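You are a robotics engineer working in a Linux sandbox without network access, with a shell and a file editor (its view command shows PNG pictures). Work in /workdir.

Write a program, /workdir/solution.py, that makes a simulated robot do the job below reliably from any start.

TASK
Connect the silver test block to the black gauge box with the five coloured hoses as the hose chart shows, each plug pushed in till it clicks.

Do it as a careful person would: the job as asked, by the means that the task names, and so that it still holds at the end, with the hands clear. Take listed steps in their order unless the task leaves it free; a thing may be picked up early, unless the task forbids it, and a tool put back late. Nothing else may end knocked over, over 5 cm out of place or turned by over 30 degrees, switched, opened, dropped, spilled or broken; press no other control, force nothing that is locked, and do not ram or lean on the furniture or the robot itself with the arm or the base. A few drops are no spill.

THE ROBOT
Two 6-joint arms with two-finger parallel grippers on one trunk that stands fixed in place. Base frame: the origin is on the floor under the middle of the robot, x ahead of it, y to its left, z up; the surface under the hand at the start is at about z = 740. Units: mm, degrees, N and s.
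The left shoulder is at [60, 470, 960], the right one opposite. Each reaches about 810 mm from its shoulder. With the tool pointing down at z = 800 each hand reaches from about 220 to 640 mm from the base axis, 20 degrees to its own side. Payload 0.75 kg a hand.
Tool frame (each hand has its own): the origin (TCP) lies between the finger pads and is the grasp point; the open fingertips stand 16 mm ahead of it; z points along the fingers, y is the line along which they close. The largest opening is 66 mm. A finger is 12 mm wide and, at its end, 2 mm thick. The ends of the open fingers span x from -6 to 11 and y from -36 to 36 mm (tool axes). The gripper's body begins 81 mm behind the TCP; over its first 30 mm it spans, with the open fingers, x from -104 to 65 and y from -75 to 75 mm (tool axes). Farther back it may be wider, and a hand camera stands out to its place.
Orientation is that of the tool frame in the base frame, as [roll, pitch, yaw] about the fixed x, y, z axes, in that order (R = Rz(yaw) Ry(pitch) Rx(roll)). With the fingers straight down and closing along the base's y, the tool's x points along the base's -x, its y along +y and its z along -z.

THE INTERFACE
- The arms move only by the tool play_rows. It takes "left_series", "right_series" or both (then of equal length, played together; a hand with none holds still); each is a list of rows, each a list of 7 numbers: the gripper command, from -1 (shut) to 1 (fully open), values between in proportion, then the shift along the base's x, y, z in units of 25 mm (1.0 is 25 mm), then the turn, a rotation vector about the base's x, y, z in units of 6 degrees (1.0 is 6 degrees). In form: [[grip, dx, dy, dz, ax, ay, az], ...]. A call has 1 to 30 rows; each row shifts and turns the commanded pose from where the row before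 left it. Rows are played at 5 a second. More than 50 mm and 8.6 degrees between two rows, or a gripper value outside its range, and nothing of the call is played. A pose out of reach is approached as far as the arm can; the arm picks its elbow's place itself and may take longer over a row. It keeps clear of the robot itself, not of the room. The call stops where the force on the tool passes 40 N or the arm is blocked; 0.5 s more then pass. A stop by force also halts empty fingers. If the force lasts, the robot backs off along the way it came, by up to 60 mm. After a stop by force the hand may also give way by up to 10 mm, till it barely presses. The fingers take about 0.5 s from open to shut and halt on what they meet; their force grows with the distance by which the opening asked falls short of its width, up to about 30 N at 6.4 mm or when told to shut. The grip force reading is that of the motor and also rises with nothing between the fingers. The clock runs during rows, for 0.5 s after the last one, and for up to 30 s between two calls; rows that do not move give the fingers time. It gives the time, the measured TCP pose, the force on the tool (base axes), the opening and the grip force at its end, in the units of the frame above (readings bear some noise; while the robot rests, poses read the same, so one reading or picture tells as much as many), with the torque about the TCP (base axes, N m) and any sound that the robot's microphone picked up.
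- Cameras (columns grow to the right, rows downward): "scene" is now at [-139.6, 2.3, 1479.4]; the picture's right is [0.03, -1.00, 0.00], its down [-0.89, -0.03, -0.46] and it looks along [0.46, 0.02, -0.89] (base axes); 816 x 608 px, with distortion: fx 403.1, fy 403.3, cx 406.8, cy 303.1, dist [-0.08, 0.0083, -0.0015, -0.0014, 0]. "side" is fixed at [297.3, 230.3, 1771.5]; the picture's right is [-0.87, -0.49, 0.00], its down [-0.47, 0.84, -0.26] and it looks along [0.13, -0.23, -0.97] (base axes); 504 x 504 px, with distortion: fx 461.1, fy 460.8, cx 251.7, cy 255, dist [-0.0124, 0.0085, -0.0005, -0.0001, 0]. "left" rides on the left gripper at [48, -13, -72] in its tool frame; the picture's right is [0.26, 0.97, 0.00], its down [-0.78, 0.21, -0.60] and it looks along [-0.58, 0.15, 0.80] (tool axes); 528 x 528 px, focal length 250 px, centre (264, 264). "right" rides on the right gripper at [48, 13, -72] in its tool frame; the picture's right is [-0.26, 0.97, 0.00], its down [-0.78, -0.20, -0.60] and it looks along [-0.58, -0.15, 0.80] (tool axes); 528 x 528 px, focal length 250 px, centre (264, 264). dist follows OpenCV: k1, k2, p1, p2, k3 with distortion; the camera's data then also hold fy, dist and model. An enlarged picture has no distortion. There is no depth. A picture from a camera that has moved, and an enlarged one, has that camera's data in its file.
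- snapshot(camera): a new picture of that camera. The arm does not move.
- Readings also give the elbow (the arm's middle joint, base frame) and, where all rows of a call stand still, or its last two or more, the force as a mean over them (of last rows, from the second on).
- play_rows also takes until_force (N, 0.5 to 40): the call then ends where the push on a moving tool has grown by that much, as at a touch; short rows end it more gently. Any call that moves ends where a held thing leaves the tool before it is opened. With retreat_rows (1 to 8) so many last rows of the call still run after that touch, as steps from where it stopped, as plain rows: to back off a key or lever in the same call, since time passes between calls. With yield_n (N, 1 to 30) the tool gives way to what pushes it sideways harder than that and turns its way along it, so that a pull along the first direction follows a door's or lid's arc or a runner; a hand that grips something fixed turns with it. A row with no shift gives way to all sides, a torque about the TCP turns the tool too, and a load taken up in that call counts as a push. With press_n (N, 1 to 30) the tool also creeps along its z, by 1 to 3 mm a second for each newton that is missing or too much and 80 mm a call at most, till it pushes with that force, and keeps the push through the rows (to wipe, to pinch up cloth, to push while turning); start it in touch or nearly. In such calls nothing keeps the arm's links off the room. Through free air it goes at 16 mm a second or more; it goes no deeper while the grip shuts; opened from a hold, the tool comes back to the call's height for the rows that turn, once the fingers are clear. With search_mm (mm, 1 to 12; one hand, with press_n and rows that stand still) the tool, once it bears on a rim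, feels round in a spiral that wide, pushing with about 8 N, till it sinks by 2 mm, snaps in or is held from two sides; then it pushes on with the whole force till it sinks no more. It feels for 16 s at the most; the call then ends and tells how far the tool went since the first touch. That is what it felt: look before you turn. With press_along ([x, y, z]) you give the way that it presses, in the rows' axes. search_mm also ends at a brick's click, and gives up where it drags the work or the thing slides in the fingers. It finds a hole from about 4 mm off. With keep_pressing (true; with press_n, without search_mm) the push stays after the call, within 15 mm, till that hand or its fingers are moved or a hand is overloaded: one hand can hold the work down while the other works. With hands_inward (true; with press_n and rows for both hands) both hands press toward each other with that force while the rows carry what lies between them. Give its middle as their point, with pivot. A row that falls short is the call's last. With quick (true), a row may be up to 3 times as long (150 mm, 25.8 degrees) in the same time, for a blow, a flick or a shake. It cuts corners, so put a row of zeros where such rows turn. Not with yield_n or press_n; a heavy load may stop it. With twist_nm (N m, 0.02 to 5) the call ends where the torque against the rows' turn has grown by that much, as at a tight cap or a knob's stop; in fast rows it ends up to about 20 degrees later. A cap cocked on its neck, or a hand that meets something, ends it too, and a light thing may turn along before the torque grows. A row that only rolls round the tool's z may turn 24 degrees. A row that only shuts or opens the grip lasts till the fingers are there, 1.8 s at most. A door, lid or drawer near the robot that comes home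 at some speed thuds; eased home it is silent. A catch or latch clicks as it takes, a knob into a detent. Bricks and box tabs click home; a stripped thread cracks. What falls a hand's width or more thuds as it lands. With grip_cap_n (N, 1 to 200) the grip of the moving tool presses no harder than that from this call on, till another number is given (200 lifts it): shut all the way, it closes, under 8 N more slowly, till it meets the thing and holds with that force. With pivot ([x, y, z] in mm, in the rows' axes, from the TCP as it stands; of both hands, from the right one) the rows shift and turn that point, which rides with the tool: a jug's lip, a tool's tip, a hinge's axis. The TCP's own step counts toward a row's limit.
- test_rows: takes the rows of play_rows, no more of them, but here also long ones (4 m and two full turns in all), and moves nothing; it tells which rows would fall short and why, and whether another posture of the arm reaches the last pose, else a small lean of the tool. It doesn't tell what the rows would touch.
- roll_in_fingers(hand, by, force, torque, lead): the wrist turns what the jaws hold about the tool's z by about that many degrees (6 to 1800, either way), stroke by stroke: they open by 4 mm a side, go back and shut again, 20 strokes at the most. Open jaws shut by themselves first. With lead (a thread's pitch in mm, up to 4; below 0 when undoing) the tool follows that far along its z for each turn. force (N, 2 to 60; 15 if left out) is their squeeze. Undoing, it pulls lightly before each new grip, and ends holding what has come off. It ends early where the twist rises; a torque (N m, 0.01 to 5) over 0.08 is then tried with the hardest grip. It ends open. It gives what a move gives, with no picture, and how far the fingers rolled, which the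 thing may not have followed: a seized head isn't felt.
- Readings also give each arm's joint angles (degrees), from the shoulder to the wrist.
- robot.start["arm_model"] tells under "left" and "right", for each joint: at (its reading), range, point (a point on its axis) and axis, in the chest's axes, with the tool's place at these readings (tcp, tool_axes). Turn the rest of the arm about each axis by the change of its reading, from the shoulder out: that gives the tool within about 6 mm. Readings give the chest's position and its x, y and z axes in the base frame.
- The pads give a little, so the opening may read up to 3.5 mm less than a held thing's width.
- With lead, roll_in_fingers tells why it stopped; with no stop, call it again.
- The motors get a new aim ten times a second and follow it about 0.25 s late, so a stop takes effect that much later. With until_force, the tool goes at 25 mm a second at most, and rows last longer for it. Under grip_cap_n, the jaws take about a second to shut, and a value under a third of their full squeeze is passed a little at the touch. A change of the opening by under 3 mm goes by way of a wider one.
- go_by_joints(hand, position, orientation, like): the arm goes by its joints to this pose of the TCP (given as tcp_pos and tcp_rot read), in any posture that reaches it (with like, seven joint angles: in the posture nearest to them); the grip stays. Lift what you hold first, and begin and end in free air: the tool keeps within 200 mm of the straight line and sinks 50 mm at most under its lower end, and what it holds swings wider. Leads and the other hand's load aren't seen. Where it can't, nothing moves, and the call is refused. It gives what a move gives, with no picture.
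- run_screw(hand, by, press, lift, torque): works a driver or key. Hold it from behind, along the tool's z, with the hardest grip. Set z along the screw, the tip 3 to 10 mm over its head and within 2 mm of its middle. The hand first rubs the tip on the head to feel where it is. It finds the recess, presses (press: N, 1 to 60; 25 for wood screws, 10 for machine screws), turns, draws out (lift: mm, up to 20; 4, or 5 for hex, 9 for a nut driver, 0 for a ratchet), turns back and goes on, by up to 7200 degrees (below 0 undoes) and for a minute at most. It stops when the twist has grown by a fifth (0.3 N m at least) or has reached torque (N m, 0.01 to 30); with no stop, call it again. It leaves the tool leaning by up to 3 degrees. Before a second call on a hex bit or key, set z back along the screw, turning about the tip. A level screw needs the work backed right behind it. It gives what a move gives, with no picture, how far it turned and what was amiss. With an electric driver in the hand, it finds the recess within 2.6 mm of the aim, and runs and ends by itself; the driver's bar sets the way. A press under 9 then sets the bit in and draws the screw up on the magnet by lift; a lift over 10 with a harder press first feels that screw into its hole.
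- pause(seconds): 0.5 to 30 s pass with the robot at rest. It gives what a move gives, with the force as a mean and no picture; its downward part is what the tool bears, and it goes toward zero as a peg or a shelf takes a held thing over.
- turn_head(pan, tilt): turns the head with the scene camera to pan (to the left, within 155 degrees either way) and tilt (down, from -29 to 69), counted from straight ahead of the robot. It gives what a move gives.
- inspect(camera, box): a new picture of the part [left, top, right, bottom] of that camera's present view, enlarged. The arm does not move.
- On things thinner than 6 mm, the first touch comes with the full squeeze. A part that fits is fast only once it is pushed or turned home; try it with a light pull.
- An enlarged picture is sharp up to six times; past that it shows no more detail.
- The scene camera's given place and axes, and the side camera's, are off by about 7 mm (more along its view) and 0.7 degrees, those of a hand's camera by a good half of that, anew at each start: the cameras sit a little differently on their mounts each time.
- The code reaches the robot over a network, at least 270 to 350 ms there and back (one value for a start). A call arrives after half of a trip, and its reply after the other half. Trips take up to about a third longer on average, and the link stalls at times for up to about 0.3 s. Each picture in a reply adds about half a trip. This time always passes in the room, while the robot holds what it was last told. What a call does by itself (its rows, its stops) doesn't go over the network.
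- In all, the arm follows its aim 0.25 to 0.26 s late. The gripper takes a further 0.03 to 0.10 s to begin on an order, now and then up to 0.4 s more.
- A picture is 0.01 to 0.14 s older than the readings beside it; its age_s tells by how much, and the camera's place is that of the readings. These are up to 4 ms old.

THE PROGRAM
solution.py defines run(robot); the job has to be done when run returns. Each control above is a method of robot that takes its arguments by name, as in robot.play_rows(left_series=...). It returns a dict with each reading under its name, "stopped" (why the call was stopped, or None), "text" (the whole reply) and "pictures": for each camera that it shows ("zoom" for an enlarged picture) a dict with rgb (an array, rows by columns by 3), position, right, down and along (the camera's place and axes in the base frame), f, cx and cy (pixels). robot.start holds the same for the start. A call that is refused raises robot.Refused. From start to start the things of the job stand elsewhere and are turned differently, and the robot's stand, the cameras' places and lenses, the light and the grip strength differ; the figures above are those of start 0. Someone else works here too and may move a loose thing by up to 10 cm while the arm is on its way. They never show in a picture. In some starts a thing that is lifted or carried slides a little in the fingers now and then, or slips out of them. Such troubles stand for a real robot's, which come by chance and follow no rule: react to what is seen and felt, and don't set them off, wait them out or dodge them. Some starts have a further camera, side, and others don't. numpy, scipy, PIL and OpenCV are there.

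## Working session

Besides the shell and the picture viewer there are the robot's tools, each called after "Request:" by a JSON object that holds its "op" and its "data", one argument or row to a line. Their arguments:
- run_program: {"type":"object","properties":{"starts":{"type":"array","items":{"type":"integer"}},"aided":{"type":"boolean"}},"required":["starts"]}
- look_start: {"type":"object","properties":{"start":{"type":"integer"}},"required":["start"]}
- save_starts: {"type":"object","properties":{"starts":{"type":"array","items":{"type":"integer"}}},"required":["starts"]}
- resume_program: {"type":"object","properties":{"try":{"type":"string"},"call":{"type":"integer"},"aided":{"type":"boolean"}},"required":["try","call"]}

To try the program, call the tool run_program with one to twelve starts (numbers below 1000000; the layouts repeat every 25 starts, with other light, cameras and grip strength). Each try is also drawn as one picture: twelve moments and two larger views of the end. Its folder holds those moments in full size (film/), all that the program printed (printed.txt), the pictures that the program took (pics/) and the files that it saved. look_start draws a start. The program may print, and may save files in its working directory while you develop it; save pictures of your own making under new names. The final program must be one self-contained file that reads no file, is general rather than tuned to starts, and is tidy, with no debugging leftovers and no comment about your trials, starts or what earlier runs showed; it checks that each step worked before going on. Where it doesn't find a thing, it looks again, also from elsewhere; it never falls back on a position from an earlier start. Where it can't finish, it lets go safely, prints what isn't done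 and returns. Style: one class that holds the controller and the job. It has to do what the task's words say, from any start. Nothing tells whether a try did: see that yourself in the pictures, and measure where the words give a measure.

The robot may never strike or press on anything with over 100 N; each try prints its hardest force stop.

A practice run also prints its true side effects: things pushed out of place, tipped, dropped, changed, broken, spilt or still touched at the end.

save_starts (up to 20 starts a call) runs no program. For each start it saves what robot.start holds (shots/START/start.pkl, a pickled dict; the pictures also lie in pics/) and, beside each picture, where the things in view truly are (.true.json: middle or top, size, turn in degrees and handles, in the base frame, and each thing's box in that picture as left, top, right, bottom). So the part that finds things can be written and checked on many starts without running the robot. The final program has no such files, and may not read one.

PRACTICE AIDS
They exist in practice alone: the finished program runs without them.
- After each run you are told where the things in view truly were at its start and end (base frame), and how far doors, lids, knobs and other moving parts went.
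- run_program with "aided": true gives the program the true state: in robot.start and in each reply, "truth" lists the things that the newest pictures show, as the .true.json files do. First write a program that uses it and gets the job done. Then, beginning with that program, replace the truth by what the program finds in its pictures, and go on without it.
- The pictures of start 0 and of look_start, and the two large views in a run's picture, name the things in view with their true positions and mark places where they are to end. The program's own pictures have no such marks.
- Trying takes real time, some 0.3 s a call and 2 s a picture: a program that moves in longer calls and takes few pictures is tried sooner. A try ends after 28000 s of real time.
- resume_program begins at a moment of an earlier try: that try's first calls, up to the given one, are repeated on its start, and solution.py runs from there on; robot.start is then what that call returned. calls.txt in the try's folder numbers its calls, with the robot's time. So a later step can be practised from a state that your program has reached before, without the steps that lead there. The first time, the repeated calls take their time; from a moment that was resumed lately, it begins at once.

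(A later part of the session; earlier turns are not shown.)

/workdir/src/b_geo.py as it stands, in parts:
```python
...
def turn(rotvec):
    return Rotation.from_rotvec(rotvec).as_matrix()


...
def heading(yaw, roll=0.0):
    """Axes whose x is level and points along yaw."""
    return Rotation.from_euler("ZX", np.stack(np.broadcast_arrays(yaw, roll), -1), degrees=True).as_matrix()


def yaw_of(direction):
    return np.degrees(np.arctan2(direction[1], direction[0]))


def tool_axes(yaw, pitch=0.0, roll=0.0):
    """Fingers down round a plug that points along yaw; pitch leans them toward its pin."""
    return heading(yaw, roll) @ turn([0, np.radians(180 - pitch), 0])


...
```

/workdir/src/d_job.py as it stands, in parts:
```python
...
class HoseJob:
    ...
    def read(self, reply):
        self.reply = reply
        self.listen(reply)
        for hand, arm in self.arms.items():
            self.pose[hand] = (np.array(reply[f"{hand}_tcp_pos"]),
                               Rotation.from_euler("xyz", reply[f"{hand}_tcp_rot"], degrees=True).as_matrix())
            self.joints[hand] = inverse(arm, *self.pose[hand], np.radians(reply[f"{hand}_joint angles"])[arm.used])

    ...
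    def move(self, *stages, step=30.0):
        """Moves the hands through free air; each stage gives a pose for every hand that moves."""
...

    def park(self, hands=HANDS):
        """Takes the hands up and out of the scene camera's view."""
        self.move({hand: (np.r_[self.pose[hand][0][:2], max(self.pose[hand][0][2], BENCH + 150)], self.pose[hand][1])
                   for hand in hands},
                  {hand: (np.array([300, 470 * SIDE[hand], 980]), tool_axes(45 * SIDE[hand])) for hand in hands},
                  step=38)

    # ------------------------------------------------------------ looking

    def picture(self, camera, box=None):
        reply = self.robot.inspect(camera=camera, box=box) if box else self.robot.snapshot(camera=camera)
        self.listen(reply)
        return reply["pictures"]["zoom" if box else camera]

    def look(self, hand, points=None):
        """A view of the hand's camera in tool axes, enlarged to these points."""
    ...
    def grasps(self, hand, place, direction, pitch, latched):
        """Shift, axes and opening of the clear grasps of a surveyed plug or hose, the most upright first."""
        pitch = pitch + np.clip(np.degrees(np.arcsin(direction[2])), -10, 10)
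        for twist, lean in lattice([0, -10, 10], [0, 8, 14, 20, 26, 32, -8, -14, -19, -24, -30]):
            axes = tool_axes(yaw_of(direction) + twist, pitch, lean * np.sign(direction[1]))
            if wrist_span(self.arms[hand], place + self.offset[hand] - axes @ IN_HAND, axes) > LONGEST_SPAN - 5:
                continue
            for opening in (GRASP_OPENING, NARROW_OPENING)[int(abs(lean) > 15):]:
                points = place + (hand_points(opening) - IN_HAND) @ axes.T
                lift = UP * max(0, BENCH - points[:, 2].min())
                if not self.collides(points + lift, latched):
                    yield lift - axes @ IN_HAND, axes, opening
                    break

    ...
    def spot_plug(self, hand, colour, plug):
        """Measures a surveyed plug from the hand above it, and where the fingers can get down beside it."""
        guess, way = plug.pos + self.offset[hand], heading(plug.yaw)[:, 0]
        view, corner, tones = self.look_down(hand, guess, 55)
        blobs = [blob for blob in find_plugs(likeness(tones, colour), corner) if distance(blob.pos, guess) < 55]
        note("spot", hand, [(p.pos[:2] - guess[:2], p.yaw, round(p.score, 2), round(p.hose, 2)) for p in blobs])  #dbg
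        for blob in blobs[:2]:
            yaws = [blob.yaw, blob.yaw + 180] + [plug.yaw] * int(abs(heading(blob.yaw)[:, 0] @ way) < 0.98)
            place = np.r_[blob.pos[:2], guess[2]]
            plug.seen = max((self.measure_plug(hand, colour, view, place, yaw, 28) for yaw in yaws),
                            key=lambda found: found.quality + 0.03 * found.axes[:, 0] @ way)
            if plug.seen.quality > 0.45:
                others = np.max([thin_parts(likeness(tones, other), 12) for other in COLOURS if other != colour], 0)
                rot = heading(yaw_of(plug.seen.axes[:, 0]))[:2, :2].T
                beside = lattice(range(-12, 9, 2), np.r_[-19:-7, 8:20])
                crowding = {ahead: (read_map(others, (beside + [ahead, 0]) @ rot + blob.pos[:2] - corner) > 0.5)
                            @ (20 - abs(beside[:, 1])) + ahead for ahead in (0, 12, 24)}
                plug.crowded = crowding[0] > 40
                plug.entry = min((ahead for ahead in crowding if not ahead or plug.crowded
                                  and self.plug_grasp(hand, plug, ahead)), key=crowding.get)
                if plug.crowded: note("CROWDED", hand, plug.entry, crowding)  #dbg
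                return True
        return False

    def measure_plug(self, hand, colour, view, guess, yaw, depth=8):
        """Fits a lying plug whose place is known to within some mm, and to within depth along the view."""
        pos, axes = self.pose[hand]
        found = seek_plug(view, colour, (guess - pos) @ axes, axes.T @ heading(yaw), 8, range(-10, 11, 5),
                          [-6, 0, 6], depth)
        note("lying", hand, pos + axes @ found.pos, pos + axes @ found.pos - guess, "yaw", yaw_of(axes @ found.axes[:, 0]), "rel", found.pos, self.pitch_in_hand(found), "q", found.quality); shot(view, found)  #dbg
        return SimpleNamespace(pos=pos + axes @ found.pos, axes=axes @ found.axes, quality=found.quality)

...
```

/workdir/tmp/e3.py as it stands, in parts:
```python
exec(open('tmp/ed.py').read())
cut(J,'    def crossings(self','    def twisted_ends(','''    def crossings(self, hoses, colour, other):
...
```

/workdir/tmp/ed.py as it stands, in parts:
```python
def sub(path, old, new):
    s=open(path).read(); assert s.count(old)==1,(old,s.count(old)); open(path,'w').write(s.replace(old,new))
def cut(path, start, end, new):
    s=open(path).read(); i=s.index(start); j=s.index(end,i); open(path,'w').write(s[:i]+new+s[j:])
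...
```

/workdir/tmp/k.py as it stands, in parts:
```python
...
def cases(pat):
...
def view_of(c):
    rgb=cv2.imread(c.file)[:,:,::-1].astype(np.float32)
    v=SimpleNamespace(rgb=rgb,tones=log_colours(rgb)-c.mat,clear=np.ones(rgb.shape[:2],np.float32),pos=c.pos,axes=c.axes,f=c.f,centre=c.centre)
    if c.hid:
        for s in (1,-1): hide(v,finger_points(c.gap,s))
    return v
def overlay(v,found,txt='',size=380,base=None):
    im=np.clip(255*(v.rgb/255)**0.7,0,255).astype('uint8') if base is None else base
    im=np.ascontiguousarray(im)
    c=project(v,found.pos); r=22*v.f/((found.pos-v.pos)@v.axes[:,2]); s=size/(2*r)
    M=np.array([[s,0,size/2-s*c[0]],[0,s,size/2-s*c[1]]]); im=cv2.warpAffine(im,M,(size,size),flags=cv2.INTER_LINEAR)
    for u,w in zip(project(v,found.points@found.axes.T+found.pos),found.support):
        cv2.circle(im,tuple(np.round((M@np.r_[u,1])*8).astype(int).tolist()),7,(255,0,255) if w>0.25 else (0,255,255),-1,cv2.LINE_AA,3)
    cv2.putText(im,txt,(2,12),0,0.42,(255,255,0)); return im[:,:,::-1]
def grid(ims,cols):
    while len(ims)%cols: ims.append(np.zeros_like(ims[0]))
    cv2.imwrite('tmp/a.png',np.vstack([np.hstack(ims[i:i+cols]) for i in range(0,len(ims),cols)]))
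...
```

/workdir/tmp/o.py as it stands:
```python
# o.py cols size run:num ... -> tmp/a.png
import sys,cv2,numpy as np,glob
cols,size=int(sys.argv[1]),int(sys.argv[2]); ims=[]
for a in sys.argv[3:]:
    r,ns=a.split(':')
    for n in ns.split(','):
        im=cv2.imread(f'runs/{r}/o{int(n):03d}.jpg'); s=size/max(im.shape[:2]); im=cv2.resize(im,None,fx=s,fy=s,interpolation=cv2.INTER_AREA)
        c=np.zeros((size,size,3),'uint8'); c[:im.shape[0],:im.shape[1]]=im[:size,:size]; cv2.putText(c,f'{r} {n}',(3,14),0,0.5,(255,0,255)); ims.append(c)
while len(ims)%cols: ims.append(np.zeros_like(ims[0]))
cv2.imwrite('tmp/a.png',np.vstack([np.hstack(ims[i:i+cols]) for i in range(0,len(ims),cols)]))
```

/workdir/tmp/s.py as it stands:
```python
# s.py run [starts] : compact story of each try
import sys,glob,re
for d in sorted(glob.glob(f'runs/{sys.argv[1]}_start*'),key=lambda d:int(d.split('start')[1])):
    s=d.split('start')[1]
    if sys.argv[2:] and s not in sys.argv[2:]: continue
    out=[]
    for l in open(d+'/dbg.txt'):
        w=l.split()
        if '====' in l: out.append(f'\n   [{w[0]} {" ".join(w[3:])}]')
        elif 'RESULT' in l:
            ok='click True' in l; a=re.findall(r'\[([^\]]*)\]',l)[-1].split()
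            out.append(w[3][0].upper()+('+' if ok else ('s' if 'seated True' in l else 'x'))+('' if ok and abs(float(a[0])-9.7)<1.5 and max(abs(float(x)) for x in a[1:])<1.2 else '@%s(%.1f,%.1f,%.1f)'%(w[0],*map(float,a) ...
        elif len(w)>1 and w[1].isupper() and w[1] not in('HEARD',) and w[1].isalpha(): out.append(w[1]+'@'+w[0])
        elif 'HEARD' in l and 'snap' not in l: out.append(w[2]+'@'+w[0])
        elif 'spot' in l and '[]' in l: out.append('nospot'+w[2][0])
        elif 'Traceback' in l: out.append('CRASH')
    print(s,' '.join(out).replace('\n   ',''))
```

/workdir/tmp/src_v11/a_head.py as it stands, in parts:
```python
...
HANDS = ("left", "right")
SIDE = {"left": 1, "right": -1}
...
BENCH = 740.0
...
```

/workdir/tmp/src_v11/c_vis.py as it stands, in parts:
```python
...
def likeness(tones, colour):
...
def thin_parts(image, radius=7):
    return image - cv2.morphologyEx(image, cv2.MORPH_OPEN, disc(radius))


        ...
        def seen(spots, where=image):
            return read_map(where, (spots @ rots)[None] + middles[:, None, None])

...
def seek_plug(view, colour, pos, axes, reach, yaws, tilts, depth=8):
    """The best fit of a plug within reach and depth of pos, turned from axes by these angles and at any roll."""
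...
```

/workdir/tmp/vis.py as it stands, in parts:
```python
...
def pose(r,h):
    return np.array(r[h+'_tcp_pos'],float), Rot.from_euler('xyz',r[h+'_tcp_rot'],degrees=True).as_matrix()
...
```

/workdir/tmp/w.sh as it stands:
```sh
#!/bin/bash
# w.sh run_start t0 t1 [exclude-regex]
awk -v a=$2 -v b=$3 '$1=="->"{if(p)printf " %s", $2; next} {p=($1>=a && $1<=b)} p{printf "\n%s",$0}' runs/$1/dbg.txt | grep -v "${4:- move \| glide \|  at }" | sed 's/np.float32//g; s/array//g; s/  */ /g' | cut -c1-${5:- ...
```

```bash
cd /workdir; for x in "046_start108 571 617" "046_start109 482 526" "042_start72 664 715" "041_start67 460 510"; do echo "== $x"; tmp/w.sh $x 'glide\|box \|test_rows\|order\|grasp\| hose ' 150 | tail -n +2 | head -22; done
```

```text
== 046_start108 571 617
571.6 move left [300 470 980] err [ 3.1 -3.8 14.9] [ 0.36 -1.63 0.19]
571.6 move right [ 300 -470 980] err [ 1.3 6.4 11.9] [-0.21 -1.34 -0.09]
571.6 ==== connect green
584.5 move right [ 260. -195.86 823.5 ] err [ 0.1 -7.24 -3.3 ] [-1.3 0.28 -0.42]
584.5 move left [260. 316.8 823.5] err [-0.3 3.8 -1.5] [1.1 0.37 0.05]
584.5 spot right [(([-0.29, -1.14]), -80.0, (1.31), (1.0))]
584.5 lying right [ 242.45 -210.99 745.03] [-0.55 1.01 -3.42] yaw -87.04 rel [ 21.5 -17.1 71.94] 22.84 q 0.69 o100
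584.5 lying right [ 242.51 -210.72 745.32] [-0.49 1.28 -3.12] yaw 92.75 rel [ 21.64 -17.04 71.56] -23.39 q 0.51 o101
584.5 spot left [(([-7.8, -3.8]), 90.0, (1.34), (1.0))]
584.5 lying left [221.65 327.12 746.76] [ 1.65 -0.88 -2.23] yaw 92.57 rel [23.65 36.98 71.47] 23.58 q 0.68 o102
584.5 lying left [221.85 326.68 747.28] [ 1.85 -1.32 -1.72] yaw -87.23 rel [23.85 36.78 70.82] -23.86 q 0.51 o103
593.7 move right [ 249.31 -198.93 777.74] err [-0.41 1.73 -0.44] [ 0.01 -0.28 0.03]
593.7 move left [235.75 316.54 778.75] err [-1.35 -0.54 -1.55] [0.14 0.29 0.37]
593.7 lying right [ 241.7 -211.55 745.07] [-0.75 -0.56 0.04] yaw -87.14 rel [-1.15 -0.23 36.3 ] 22.45 q 0.70 o104
593.7 lying left [221.68 328.92 746.4 ] [ 0.04 1.79 -0.36] yaw 92.70 rel [-0.83 -2.6 35.28] 21.62 q 0.67 o105
600.2 move right [ 244.1 -208.23 758.05] err [ 0.7 -0.47 0.35] [-0.18 0.11 -0.01]
600.2 move left [225.45 325.91 759.45] err [ 0.35 -0.21 2.65] [-0.25 -0.37 -0.32]
600.2 lying right [ 241.12 -211.83 744.93] [-0.58 -0.28 -0.14] yaw -87.16 rel [ 1.62 -0.53 14.45] 22.23 q 0.65 o106
600.2 lying left [221.32 328.87 747.06] [-0.37 -0.04 0.66] yaw 92.74 rel [ 2.19 -1.29 15.91] 21.91 q 0.65 o107
608.1 move right [ 270.31 -192.12 803.81] err [ 0.79 -0.88 -2.11] [ 0.2 0.03 -0.1 ]
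608.1 move left [261.31 311.9 807.46] err [ 0.49 -0.3 -1.26] [0.21 0.08 0.24]
608.1 held right [ 1.6 -0.54 14.67] pitch 22.12 yaw 0.16 q 0.67 gap 15.40 o108
== 046_start109 482 526
482.5 move left [300 470 980] err [ 0. -0.2 5.1] [-0. -0.99 -0.4 ]
482.5 move right [ 300 -470 980] err [0.6 1.5 6.4] [-0.21 -1.06 0.1 ]
482.5 ==== connect green
491.1 move left [260. 255.09 823.5 ] err [-1.6 3.11 -3.8 ] [1.4 0.46 0.19]
491.1 move right [ 260. -249.34 823.5 ] err [-1. -3.06 -4.5 ] [-1.34 0.14 0.05]
491.1 spot left [(([-4.21, 0.91]), 90.0, (1.34), (1.0))]
491.1 lying left [230.18 269.26 747.98] [ 2.18 -1.74 -0.65] yaw 88.59 rel [18.23 28.24 70.62] 23.79 q 0.65 o097
491.1 lying left [230.38 268.7 748.59] [ 2.38 -2.3 -0.03] yaw -91.30 rel [18.51 28.05 69.83] -24.32 q 0.49 o098
491.1 spot right [(([-9.05, 1.11]), -80.0, (1.28), (1.0)), (([-13.05, 50.11]), 95.0, (0.59), (0.42))]
491.1 lying right [ 219.84 -259.47 744.6 ] [-1.16 3.53 -4.17] yaw -85.46 rel [ 28.56 -39.52 68. ] 27.09 q 0.69 o099
491.1 lying right [ 219.91 -259.21 744.87] [-1.09 3.79 -3.9 ] yaw 94.35 rel [ 28.68 -39.4 67.65] -27.43 q 0.52 o100
500.4 move left [240.53 257.83 780.24] err [ 0.67 -0.73 -0.34] [ 0.02 -0.16 0.53]
500.4 move right [ 232.93 -249.05 776.85] err [-0.83 0.05 1.25] [ 0.03 -0.17 -0.49]
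500.4 lying left [230.19 270.59 748.17] [0.01 1.32 0.19] yaw 88.57 rel [ 0.15 -0.07 36.34] 21.51 q 0.59 o101
500.4 lying right [ 224.55 -259.52 744.81] [ 4.71 -0.05 0.21] yaw -86.16 rel [-0.27 6.75 35.64] 21.61 q 0.70 o102
506.5 move left [232.68 267.39 761.14] err [ 0.52 -0.09 2.36] [ 0.09 0.06 -0.25]
506.5 move right [ 228.06 -256.8 757.7 ] err [0.54 0.2 1.6 ] [ 0.24 -0.01 0.18]
506.5 lying left [230.43 270.84 747.84] [ 0.23 0.26 -0.33] yaw 88.61 rel [ 2.63 -0.82 16.16] 22.22 q 0.62 o103
506.5 lying right [ 225.11 -261.49 745.19] [ 0.56 -1.97 0.38] yaw -86.23 rel [-0.74 1.19 15.34] 21.45 q 0.69 o104
510.8 move left [232.92 267.68 760.8 ] err [-0.62 0.42 0.3 ] [ 0.16 -0.11 -0.11]
510.8 lying left [230.56 271. 747.94] [0.13 0.16 0.1 ] yaw 88.62 rel [ 2.43 -1.24 13.41] 22.10 q 0.63 o105
517.7 move left [258.05 252.18 806.43] err [ 0.05 -0.38 -1.73] [-0.35 0.42 -0.06]
== 042_start72 664 715
664.9 move left [300 470 980] err [ 4.4 -3.5 15.4] [ 0.36 -1.63 0.29]
664.9 move right [ 300 -470 980] err [ 1. 3.3 12.1] [-0.5 -1.2 -0.29]
664.9 ==== connect green
676.3 move left [260. 138.07 823.5 ] err [-3.2 5.33 -7.1 ] [ 1.65 0.5 -0.23]
676.3 move right [ 260. -375.26 823.5 ] err [-2.5 -4.34 -4.4 ] [-1.1 0.66 0.31]
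676.3 spot left [(([ -3.96, -10.01]), 90.0, (1.2), (0.67))]
676.3 lying left [232.09 145.54 742.86] [-3.91 2.54 -7.41] yaw 90.12 rel [29.61 23.79 67.37] 27.78 q 0.68 o123
676.3 lying left [232.18 145.27 743.14] [-3.82 2.27 -7.12] yaw -89.78 rel [29.74 23.68 67. ] -27.89 q 0.51 o124
676.3 spot right [(([ 0.22, -9.97]), -80.0, (1.4), (1.0))]
676.3 lying right [ 237.32 -395.19 752.17] [1.32 4.81 3.32] yaw -86.26 rel [ 10.17 -15.29 68.31] 20.96 q 0.68 o125
676.3 lying right [ 237.51 -394.64 752.68] [1.51 5.36 3.82] yaw 93.35 rel [ 10.5 -15.19 67.62] -22.20 q 0.51 o126
676.3 lying right [ 237.29 -395.26 752.08] [1.29 4.74 3.22] yaw -86.25 rel [ 10.14 -15.3 68.43] 20.82 q 0.68 o127
686.8 move left [242.96 136.48 775.42] err [ 0.44 -0.38 0.58] [ 0.38 -0.15 0.47]
686.8 move right [ 243.91 -382.43 784.75] err [ 1.89 2.23 -0.15] [ 0.45 0.15 -0.31]
686.8 lying left [236.82 146.77 743.84] [4.73 1.22 0.98] yaw 90.99 rel [-0.33 -4.82 34.1 ] 22.26 q 0.63 o128
686.8 lying right [ 237.07 -393.48 751.55] [-0.25 1.71 -0.63] yaw -86.15 rel [ 1.8 -0.07 36.71] 21.88 q 0.67 o129
693.7 move left [239.47 144.43 756.62] err [ 1.33 -0.53 2.28] [-0.18 0.14 -0.15]
693.7 move right [ 239.37 -389.88 764.56] err [-1.37 -0.62 0.84] [-0.15 0.08 -0.24]
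693.7 lying left [237.35 148.44 744.68] [0.53 1.67 0.84] yaw 91.07 rel [-0. -0.07 15.6 ] 21.60 q 0.70 o130
693.7 lying right [ 237.24 -392.36 750.9 ] [ 0.17 1.12 -0.65] yaw -86.19 rel [ 4.43 3.83 13.23] 22.43 q 0.66 o131
698.6 move right [ 239.55 -388.8 763.91] err [-0.85 -2.1 0.49] [-0.25 0.27 -0.03]
698.6 lying right [ 237.25 -392.42 751.05] [ 0.01 -0.05 0.15] yaw -86.20 rel [ 4.37 2.91 12.87] 22.41 q 0.67 o132
== 041_start67 460 510
460.4 move left [300 470 980] err [ 1.2 -4.6 12.7] [ 0.08 -1.2 0.59]
460.4 move right [ 300 -470 980] err [ 3.3 4.6 14.9] [ 0.06 -1.77 -0.39]
460.4 ==== connect green
470.9 move right [ 260. -172.06 823.5 ] err [-1.4 -5.94 -5.8 ] [-1.9 0.63 0.33]
470.9 move left [260. 354.47 823.5 ] err [-1.4 1.83 -1.3 ] [ 1.2 0.83 -0.15]
470.9 spot right [(([-19.51, 15.06]), -90.0, (1.14), (0.5))]
470.9 lying right [ 207. -169.14 747.55] [-0. 2.86 -2.41] yaw -99.36 rel [ 38.35 -50.11 60.93] 27.34 q 0.71 o095
470.9 lying right [ 207.1 -169.02 747.75] [ 0.1 2.98 -2.22] yaw 80.54 rel [ 38.38 -50.01 60.7 ] -27.48 q 0.54 o096
470.9 spot left [(([-4.46, 10.53]), 90.0, (1.4), (1.0)), (([ -3.46, -33.47]), -90.0, (0.63), (0.32))]
470.9 lying left [244.65 374.06 752.7 ] [ 2.65 -5.94 3.77] yaw 86.70 rel [11.54 12.55 70.34] 19.99 q 0.65 o097
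470.9 lying left [244.73 373.55 753.24] [ 2.73 -6.45 4.31] yaw -93.26 rel [11.79 12.47 69.64] -20.80 q 0.51 o098
480.0 move right [ 222.21 -162.17 779.8 ] err [-0.51 1.07 -0.7 ] [-0.31 -0.06 -0.62]
480.0 move left [251.2 360.48 785.06] err [-0.6 1.82 -1.16] [0.05 0.07 0.15]
480.0 lying right [ 211.35 -171.44 750.6 ] [ 4.35 -2.3 3.04] yaw -100.08 rel [-0.68 5.77 31.57] 20.45 q 0.67 o099
480.0 lying left [243.7 371.87 752.6 ] [-0.95 -2.19 -0.1 ] yaw 86.34 rel [ 5.07 0.04 33.38] 22.40 q 0.68 o100
485.6 move right [ 214.38 -169.17 763.49] err [ 0.72 -0.73 1.41] [ 0.5 -0.17 0.17]
485.6 move left [245.97 368. 765.65] err [ 0.53 -1.1 1.05] [-0.12 -0.13 0.09]
485.6 lying right [ 210.57 -175.32 749.37] [-0.78 -3.88 -1.22] yaw -100.36 rel [ 1.15 1.36 17.13] 21.93 q 0.68 o101
485.6 lying left [243.49 370.89 752.06] [-0.22 -0.98 -0.54] yaw 86.25 rel [ 3.01 -0.42 14.75] 22.11 q 0.68 o102
489.5 move right [ 212.52 -172.95 760.9 ] err [2.78 1.15 2.6 ] [ 0.26 -0. 0.47]
489.5 lying right [ 209.85 -176.42 748.66] [-0.72 -1.1 -0.72] yaw -100.43 rel [ 1.52 -1.81 16.29] 21.88 q 0.66 o103
494.6 SHORT ["right hand out of reach, approached as far as the arm canrow 1 (row 1: the arm would meet the robot's body; short by 3.0 mm and 1.0 degr
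```

```bash
cd /workdir; cat tmp/k.py; python3 tmp/o.py 4 400 046_start107:131,138,150,153; python3 - <<'E'
import cv2
im=cv2.imread('/workdir/runs/046_start107/film/'+sorted(__import__('os').listdir('/workdir/runs/046_start107/film'))[-1]); print(im.shape)
E
```

```text
import sys,glob,pickle,time
def note(*a): pass
def keep(*a): pass
for f in ('a_head','b_geo','c_vis'): exec(open(f'src/{f}.py').read())
np.set_printoptions(precision=2,suppress=True,linewidth=200)
cv2.setNumThreads(1)
def cases(pat):
    out=[]
    for d in sorted(glob.glob(f'runs/{pat}')):
        Z=sorted(glob.glob(d+'/pics/*_zoom.png'),key=lambda p:int(p.split('/')[-1].split('_')[0]))
        try: K=pickle.load(open(d+'/kept.pkl','rb'))
        except Exception: continue
        for n,t,gaps,mats,pos,axes,f,centre,hid,args in K:
            hand='left' if pos[1]<0 else 'right'
            if n>=len(Z): continue
            out.append(SimpleNamespace(run=d[5:],t=t,file=Z[n],hand=hand,gap=gaps[hand],mat=mats[hand],pos=pos,axes=axes,f=f,centre=centre,hid=hid,args=args,colour=args[0],held=gaps[hand]<20))
    return out
def view_of(c):
    rgb=cv2.imread(c.file)[:,:,::-1].astype(np.float32)
    v=SimpleNamespace(rgb=rgb,tones=log_colours(rgb)-c.mat,clear=np.ones(rgb.shape[:2],np.float32),pos=c.pos,axes=c.axes,f=c.f,centre=c.centre)
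    if c.hid:
        for s in (1,-1): hide(v,finger_points(c.gap,s))
    return v
def overlay(v,found,txt='',size=380,base=None):
    im=np.clip(255*(v.rgb/255)**0.7,0,255).astype('uint8') if base is None else base
    im=np.ascontiguousarray(im)
    c=project(v,found.pos); r=22*v.f/((found.pos-v.pos)@v.axes[:,2]); s=size/(2*r)
    M=np.array([[s,0,size/2-s*c[0]],[0,s,size/2-s*c[1]]]); im=cv2.warpAffine(im,M,(size,size),flags=cv2.INTER_LINEAR)
    for u,w in zip(project(v,found.points@found.axes.T+found.pos),found.support):
        cv2.circle(im,tuple(np.round((M@np.r_[u,1])*8).astype(int).tolist()),7,(255,0,255) if w>0.25 else (0,255,255),-1,cv2.LINE_AA,3)
    cv2.putText(im,txt,(2,12),0,0.42,(255,255,0)); return im[:,:,::-1]
def grid(ims,cols):
    while len(ims)%cols: ims.append(np.zeros_like(ims[0]))
    cv2.imwrite('tmp/a.png',np.vstack([np.hstack(ims[i:i+cols]) for i in range(0,len(ims),cols)]))
def pitch(f): return np.degrees(np.arcsin(f.axes[2,0]))
(400, 640, 3)
```

View /workdir/tmp/a.png

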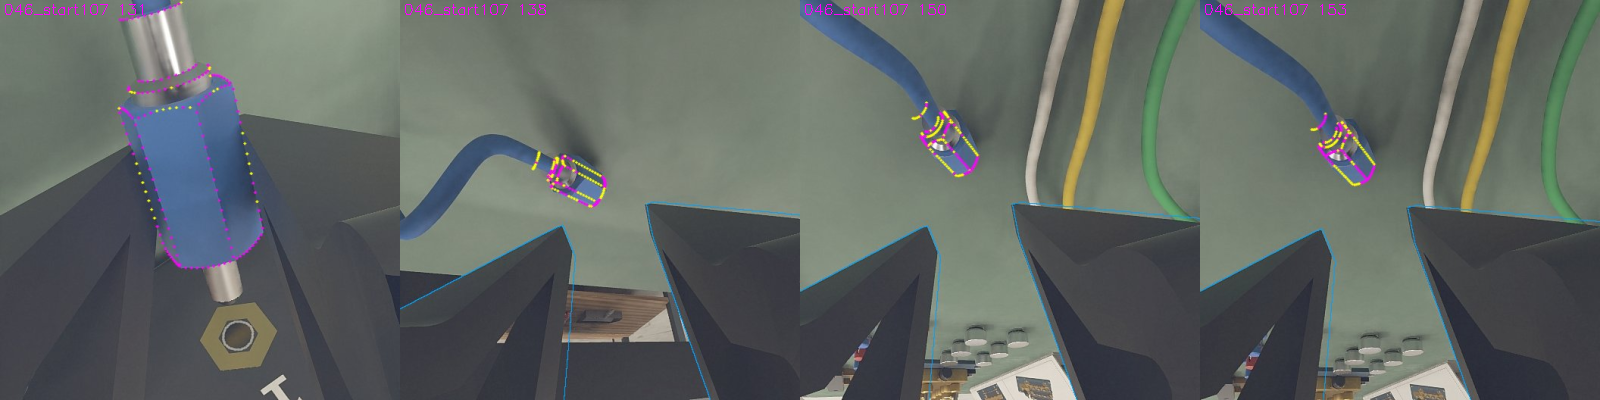

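```bash
cd /workdir; cat > tmp/k12.py <<'E'
exec(open('tmp/k.py').read())
C=[c for c in cases('046_start107') if c.t>780 and not c.held]
ims=[]
for c in C:
    v=view_of(c); col,pos,axes,reach,yaws,tilts=c.args
    t0=time.time(); f=seek_plug(v,col,pos,axes,8,range(-30,31,10),range(12,61,8),20); dt=time.time()-t0
    rel=axes.T@f.axes[:,0]
    print(c.t,'q %.2f'%f.quality,'tilt %.0f yaw %.0f'%(np.degrees(np.arcsin(rel[2])),yaw_of(rel)),(f.pos-pos)@axes,'%.1fs'%dt)
    ims.append(overlay(v,f,'%.2f'%f.quality,260))
grid(ims,6)
E
python3 tmp/k12.py
```

```text
789.8 q 0.39 tilt -24 yaw -34 [ 0.64 -6.54 -7.47] 1.7s
789.8 q 0.30 tilt -4 yaw -23 [ 1.66  4.15 -8.38] 1.5s
789.8 q 0.77 tilt -30 yaw 13 [-5.01 -0.45  4.51] 1.3s
789.8 q 0.18 tilt -57 yaw -19 [-17.77  -3.81  -9.76] 1.2s
789.8 q 0.24 tilt -48 yaw 19 [ -5.63   1.37 -11.85] 1.1s
789.8 q 0.21 tilt -21 yaw 31 [ 13.91  -0.84 -14.59] 1.3s
824.0 q 0.76 tilt -30 yaw -37 [-5.6   3.52  4.54] 1.4s
824.0 q 0.27 tilt -8 yaw -13 [  1.27   9.27 -13.62] 1.5s
824.0 q 0.76 tilt -30 yaw 13 [-6.32 -2.02  4.58] 1.2s
824.0 q 0.21 tilt -58 yaw -30 [-15.23  -7.37 -14.3 ] 1.1s
824.0 q 0.27 tilt -55 yaw 32 [  2.41  12.13 -25.13] 1.1s
824.0 q 0.26 tilt -17 yaw 30 [6.5  3.93 0.25] 1.3s
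931.0 q 0.78 tilt -38 yaw -15 [-3.51  3.92  6.41] 1.4s
931.0 q 0.25 tilt -12 yaw -9 [ 2.26 -1.84 -4.68] 1.6s
931.0 q 0.78 tilt -38 yaw 0 [-4.32  2.87  6.31] 1.3s
950.6 q 0.76 tilt -38 yaw -15 [-7.86  4.25  6.45] 1.4s
950.6 q 0.27 tilt -4 yaw 8 [ -2.81   3.47 -16.01] 1.3s
950.6 q 0.76 tilt -38 yaw -0 [-8.69  2.07  6.45] 1.2s
```

View /workdir/tmp/a.png

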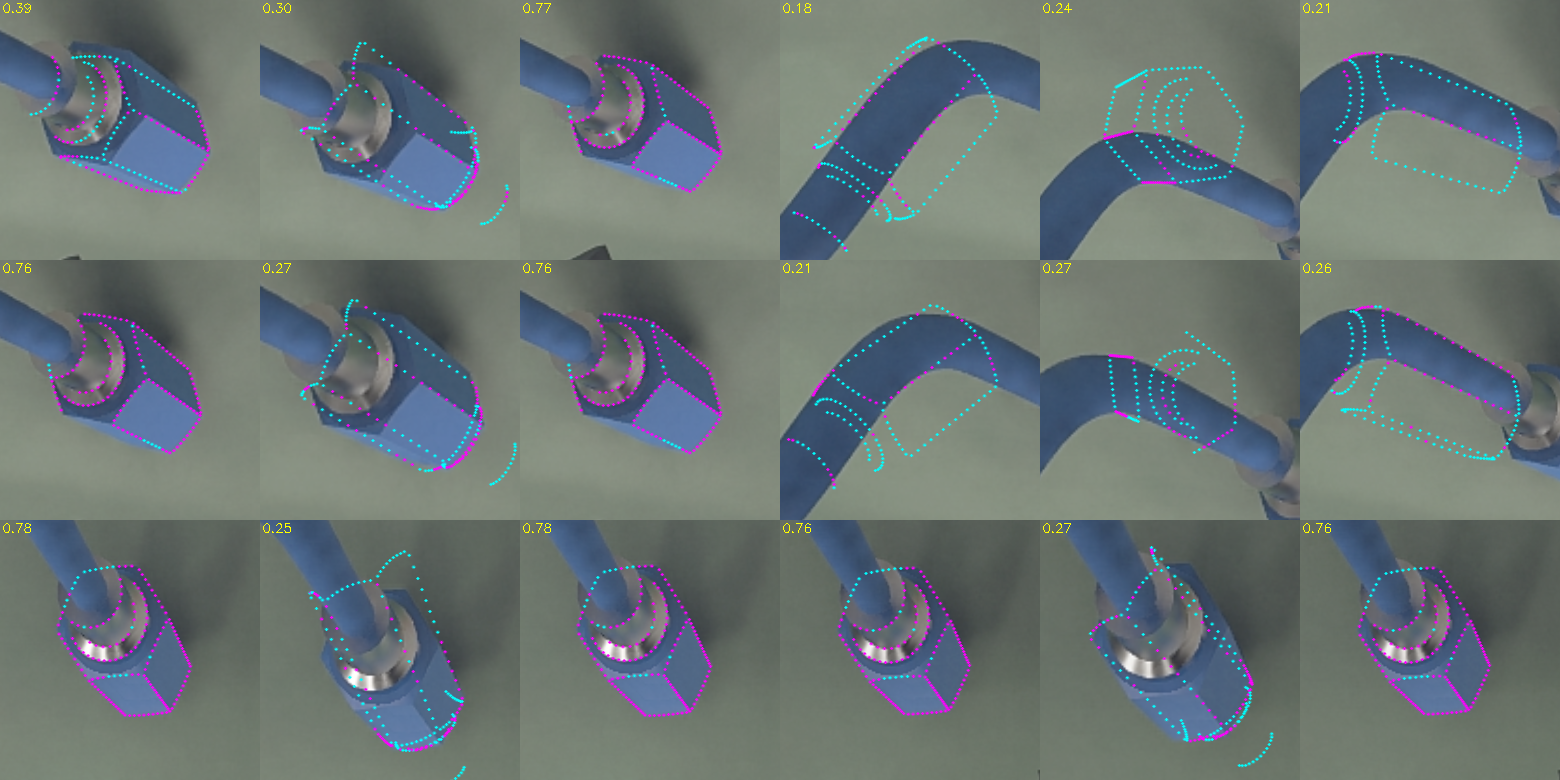

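```bash
cd /workdir; for r in 039 040 041 042; do python3 tmp/s.py $r | sed 's/([^)]*)//g; s/PEEK@[0-9.]* //g; s/\([LR]+\)@[0-9.]*/\1/g' | grep FETCH | sed "s/^/$r /" | cut -c1-520; done
```

```text
039 3 [19.4 yellow] FETCH@19.4 LAY@52.0 [67.0 white] L+ R+ [174.3 yellow] R+ L+ [281.0 red] R+ L+ [387.5 green] R+ L+ [500.3 blue] L+ R+
039 14 [24.0 white] L+ R+ [133.9 blue] R+ L+ [242.8 yellow] thud@270.3 STOPPED@274.7 L+ [327.2 yellow] CROWDED@334.1 R+ [407.6 red] FETCH@407.6 LAY@453.1 [467.0 green] R+ L+ [577.2 red] R+ L+
039 18 [19.8 yellow] L+ R+ [127.4 red] MISSED@137.5 [148.1 green] MISSED@158.1 [168.7 green] L+ R+ [279.9 white] FETCH@279.9 LAY@309.2 [332.2 white] FETCH@332.2 LAY@356.2 [384.1 white] FETCH@384.1 LAY@412.7 [428.1 white] STOPPED@465.7 BADHOLD@476.9 NOSOCKET@476.9 LAY@480.1 [495.6 white] L+ BADHOLD@582.6 NOSOCKET@582.6 LAY@585.8 [601.3 white] MISSED@619.2 [635.7 white] MISSED@653.6 [671.0 white] FETCH@671.0 FUMBLED@719.7 [743.4 red] BADHOLD@769.8 MISSED@773.5 [781.5 white] FETCH@781.5 LAY@819.3 pop,@836.4 STOPPED@83
040 10 [24.7 yellow] L+ R+ [139.2 green] R+ L+ [253.7 red] L+ R+ [362.4 blue] CROWDED@372.6 MISSED@399.9 [408.5 white] R+ L+ [518.9 blue] CROWDED@529.1 MISSED@556.5 [564.9 blue] FETCH@564.9 LAY@593.0 [604.9 blue] CROWDED@615.1 MISSED@634.3 [643.7 blue] CROWDED@653.7 L+ BADHOLD@732.7 NOSOCKET@732.7 LAY@736.1 [749.6 blue] R+
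040 43 CROWDED@27.7 UNTWIST@52.1 LAY@52.1 UNTWIST@89.8 LAY@89.8 MISSED@119.8 MISSED@144.6 MISSED@169.6 [178.2 yellow] L+ R+ [284.9 red] L+ R+ [398.3 blue] R+ L+ [507.9 green] L+ R+ [617.5 white] FETCH@617.5 LAY@643.9 [655.9 white] L+ R+
040 46 [19.8 red] CROWDED@29.1 L+ R+ [129.4 blue] CROWDED@138.7 L+ R+ [250.2 yellow] FETCH@250.2 LAY@277.1 thud,@298.5 [312.0 white] L+ R+ [425.1 yellow] FETCH@425.1 LAY@452.8 [476.9 yellow] MISSED@509.2 [526.7 yellow] CROWDED@535.1 L+ R+ PEEK@651.1
040 59 [19.4 white] STOPPED@50.8 BADHOLD@53.1 MISSED@57.1 [65.3 blue] CROWDED@75.2 STOPPED@100.5 BADHOLD@107.4 MISSED@111.2 [119.2 yellow] STOPPED@143.9 STOPPED@150.4 BADHOLD@152.6 MISSED@156.5 [164.2 white] STOPPED@195.8 thud@198.1 STOPPED@202.9 L+ [251.6 white] STOPPED@275.0 STOPPED@285.7 EMPTY@285.7 MISSED@285.7 [292.6 white] FETCH@292.6 LAY@320.5 [334.4 green] STOPPED@377.3 BADHOLD@385.2 MISSED@389.8 [397.7 white] CROWDED@408.8 STOPPED@421.9 STOPPED@426.9 STOPPED@430.8 BADHOLD@437.4 MISSED@440.6 [447.9 white] S
041 64 [26.7 white] L+ R+ [151.8 blue] L+ R+ [271.1 yellow] L+ R+ [386.7 red] FETCH@386.7 LAY@424.4 [445.1 red] FETCH@445.1 LAY@490.9 [504.3 green] R+ L+ [626.7 red] R+ L+
042 86 UNTWIST@44.2 LAY@44.2 [58.4 yellow] L+ R+ [171.8 white] CROWDED@181.9 BADHOLD@209.1 MISSED@212.8 [220.8 blue] R+ L+ [328.6 red] CROWDED@338.8 R+ L+ [465.4 white] FETCH@465.4 LAY@501.3 thud,@508.6 [530.4 white] FETCH@530.4 LAY@565.1 [594.1 white] FETCH@594.1 LAY@630.2 [659.4 white] FETCH@659.4 LAY@696.2 [727.8 white] FETCH@727.8 LAY@765.6 thud,@781.9 thud@783.9 PEEK@795.9
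```

```bash
cd /workdir; cat > tmp/e4.py <<'E'
exec(open('tmp/ed.py').read())
# park again after a stop
cut(J,'    def park(self, hands=HANDS):','    # ------------------------------------------------------------ looking','''    def park(self, hands=HANDS):
        """Takes the hands up and out of the scene camera's view."""
        aside = {hand: (np.array([300, 470 * SIDE[hand], 980]), tool_axes(45 * SIDE[hand])) for hand in hands}
        for height in (150, 200, 250):
            raised = {hand: (np.maximum(pos, [-np.inf, -np.inf, BENCH + height]), axes)
                      for hand, (pos, axes) in self.pose.items() if hand in hands}
            if self.move(raised, aside, step=38):
                break

''')
# tilted plugs
sub(G,'''def yaw_of(direction):''','''def pointing(direction):
    """Axes whose x is this direction and whose y is level."""
    return heading(yaw_of(direction)) @ turn([0, -np.arcsin(direction[2]), 0])


def yaw_of(direction):''')
sub(J,"pitch = pitch + np.clip(np.degrees(np.arcsin(direction[2])), -10, 10)","pitch = pitch + np.clip(np.degrees(np.arcsin(direction[2])), -45, 10)")
cut(J,'''        for blob in blobs[:2]:''','''                others = np.max([thin_parts(likeness(tones, other), 12)''','''        for blob in blobs[:2]:
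            ways = list(heading([blob.yaw, blob.yaw + 180])[..., 0])
            ways += [way] * int(abs(ways[0] @ way) < 0.98)
            for turns, tilts in ((range(-10, 11, 5), (-6, 0, 6)), (range(-30, 31, 10), (-30, -18, 18, 28, 38, 48))):
                plug.seen = max((self.measure_plug(hand, colour, view, np.r_[blob.pos[:2], guess[2]], direction,
                                                   turns, tilts, 28) for direction in ways),
                                key=lambda found: found.quality + 0.03 * found.axes[:, 0] @ way)
                if plug.seen.quality > 0.5:
                    break
            if plug.seen.quality > 0.45:
''')
E
python3 tmp/e4.py; grep -n "def spot_plug(" -A48 src/d_job.py | head -80
```

```text
458:    def spot_plug(self, hand, colour, plug):
459-        """Measures a surveyed plug from the hand above it, and where the fingers can get down beside it."""
460-        guess, way = plug.pos + self.offset[hand], heading(plug.yaw)[:, 0]
461-        view, corner, tones = self.look_down(hand, guess, 55)
462-        blobs = [blob for blob in find_plugs(likeness(tones, colour), corner) if distance(blob.pos, guess) < 55]
463-        note("spot", hand, [(p.pos[:2] - guess[:2], p.yaw, round(p.score, 2), round(p.hose, 2)) for p in blobs])  #dbg
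464-        for blob in blobs[:2]:
465-            ways = list(heading([blob.yaw, blob.yaw + 180])[..., 0])
466-            ways += [way] * int(abs(ways[0] @ way) < 0.98)
467-            for turns, tilts in ((range(-10, 11, 5), (-6, 0, 6)), (range(-30, 31, 10), (-30, -18, 18, 28, 38, 48))):
468-                plug.seen = max((self.measure_plug(hand, colour, view, np.r_[blob.pos[:2], guess[2]], direction,
469-                                                   turns, tilts, 28) for direction in ways),
470-                                key=lambda found: found.quality + 0.03 * found.axes[:, 0] @ way)
471-                if plug.seen.quality > 0.5:
472-                    break
473-            if plug.seen.quality > 0.45:
474-                others = np.max([thin_parts(likeness(tones, other), 12) for other in COLOURS if other != colour], 0)
475-                rot = heading(yaw_of(plug.seen.axes[:, 0]))[:2, :2].T
476-                beside = lattice(range(-12, 9, 2), np.r_[-19:-7, 8:20])
477-                crowding = {ahead: (read_map(others, (beside + [ahead, 0]) @ rot + blob.pos[:2] - corner) > 0.5)
478-                            @ (20 - abs(beside[:, 1])) + ahead for ahead in (0, 12, 24)}
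479-                plug.crowded = crowding[0] > 40
480-                plug.entry = min((ahead for ahead in crowding if not ahead or plug.crowded
481-                                  and self.plug_grasp(hand, plug, ahead)), key=crowding.get)
482-                if plug.crowded: note("CROWDED", hand, plug.entry, crowding)  #dbg
483-                return True
484-        return False
485-
486-    def measure_plug(self, hand, colour, view, guess, yaw, depth=8):
487-        """Fits a lying plug whose place is known to within some mm, and to within depth along the view."""
488-        pos, axes = self.pose[hand]
489-        found = seek_plug(view, colour, (guess - pos) @ axes, axes.T @ heading(yaw), 8, range(-10, 11, 5),
490-                          [-6, 0, 6], depth)
491-        note("lying", hand, pos + axes @ found.pos, pos + axes @ found.pos - guess, "yaw", yaw_of(axes @ found.axes[:, 0]), "rel", found.pos, self.pitch_in_hand(found), "q", found.quality); shot(view, found)  #dbg
492-        return SimpleNamespace(pos=pos + axes @ found.pos, axes=axes @ found.axes, quality=found.quality)
493-
494-    def plug_grasp(self, hand, plug, ahead=0.0):
495-        way = plug.seen.axes[:, 0]
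496-        return self.grasp_pose(hand, plug.pos + ahead * way, plug.seen.pos + ahead * way, way, plug.pitch)
497-
498-    def look_again(self, hand, colour, plug):
499-        """Measures a lying plug anew, and returns how far it is from where it was seen last."""
500-        last = plug.seen
501-        view = self.look_down(hand, last.pos, 26)[0]
502-        plug.seen = self.measure_plug(hand, colour, view, last.pos, yaw_of(last.axes[:, 0]))
503-        return plug.seen.pos - last.pos
504-
505-    def approach(self, colour, plugs):
506-        """Brings the fingers just above the plugs, and gets other hoses out of their way; returns who failed."""
```

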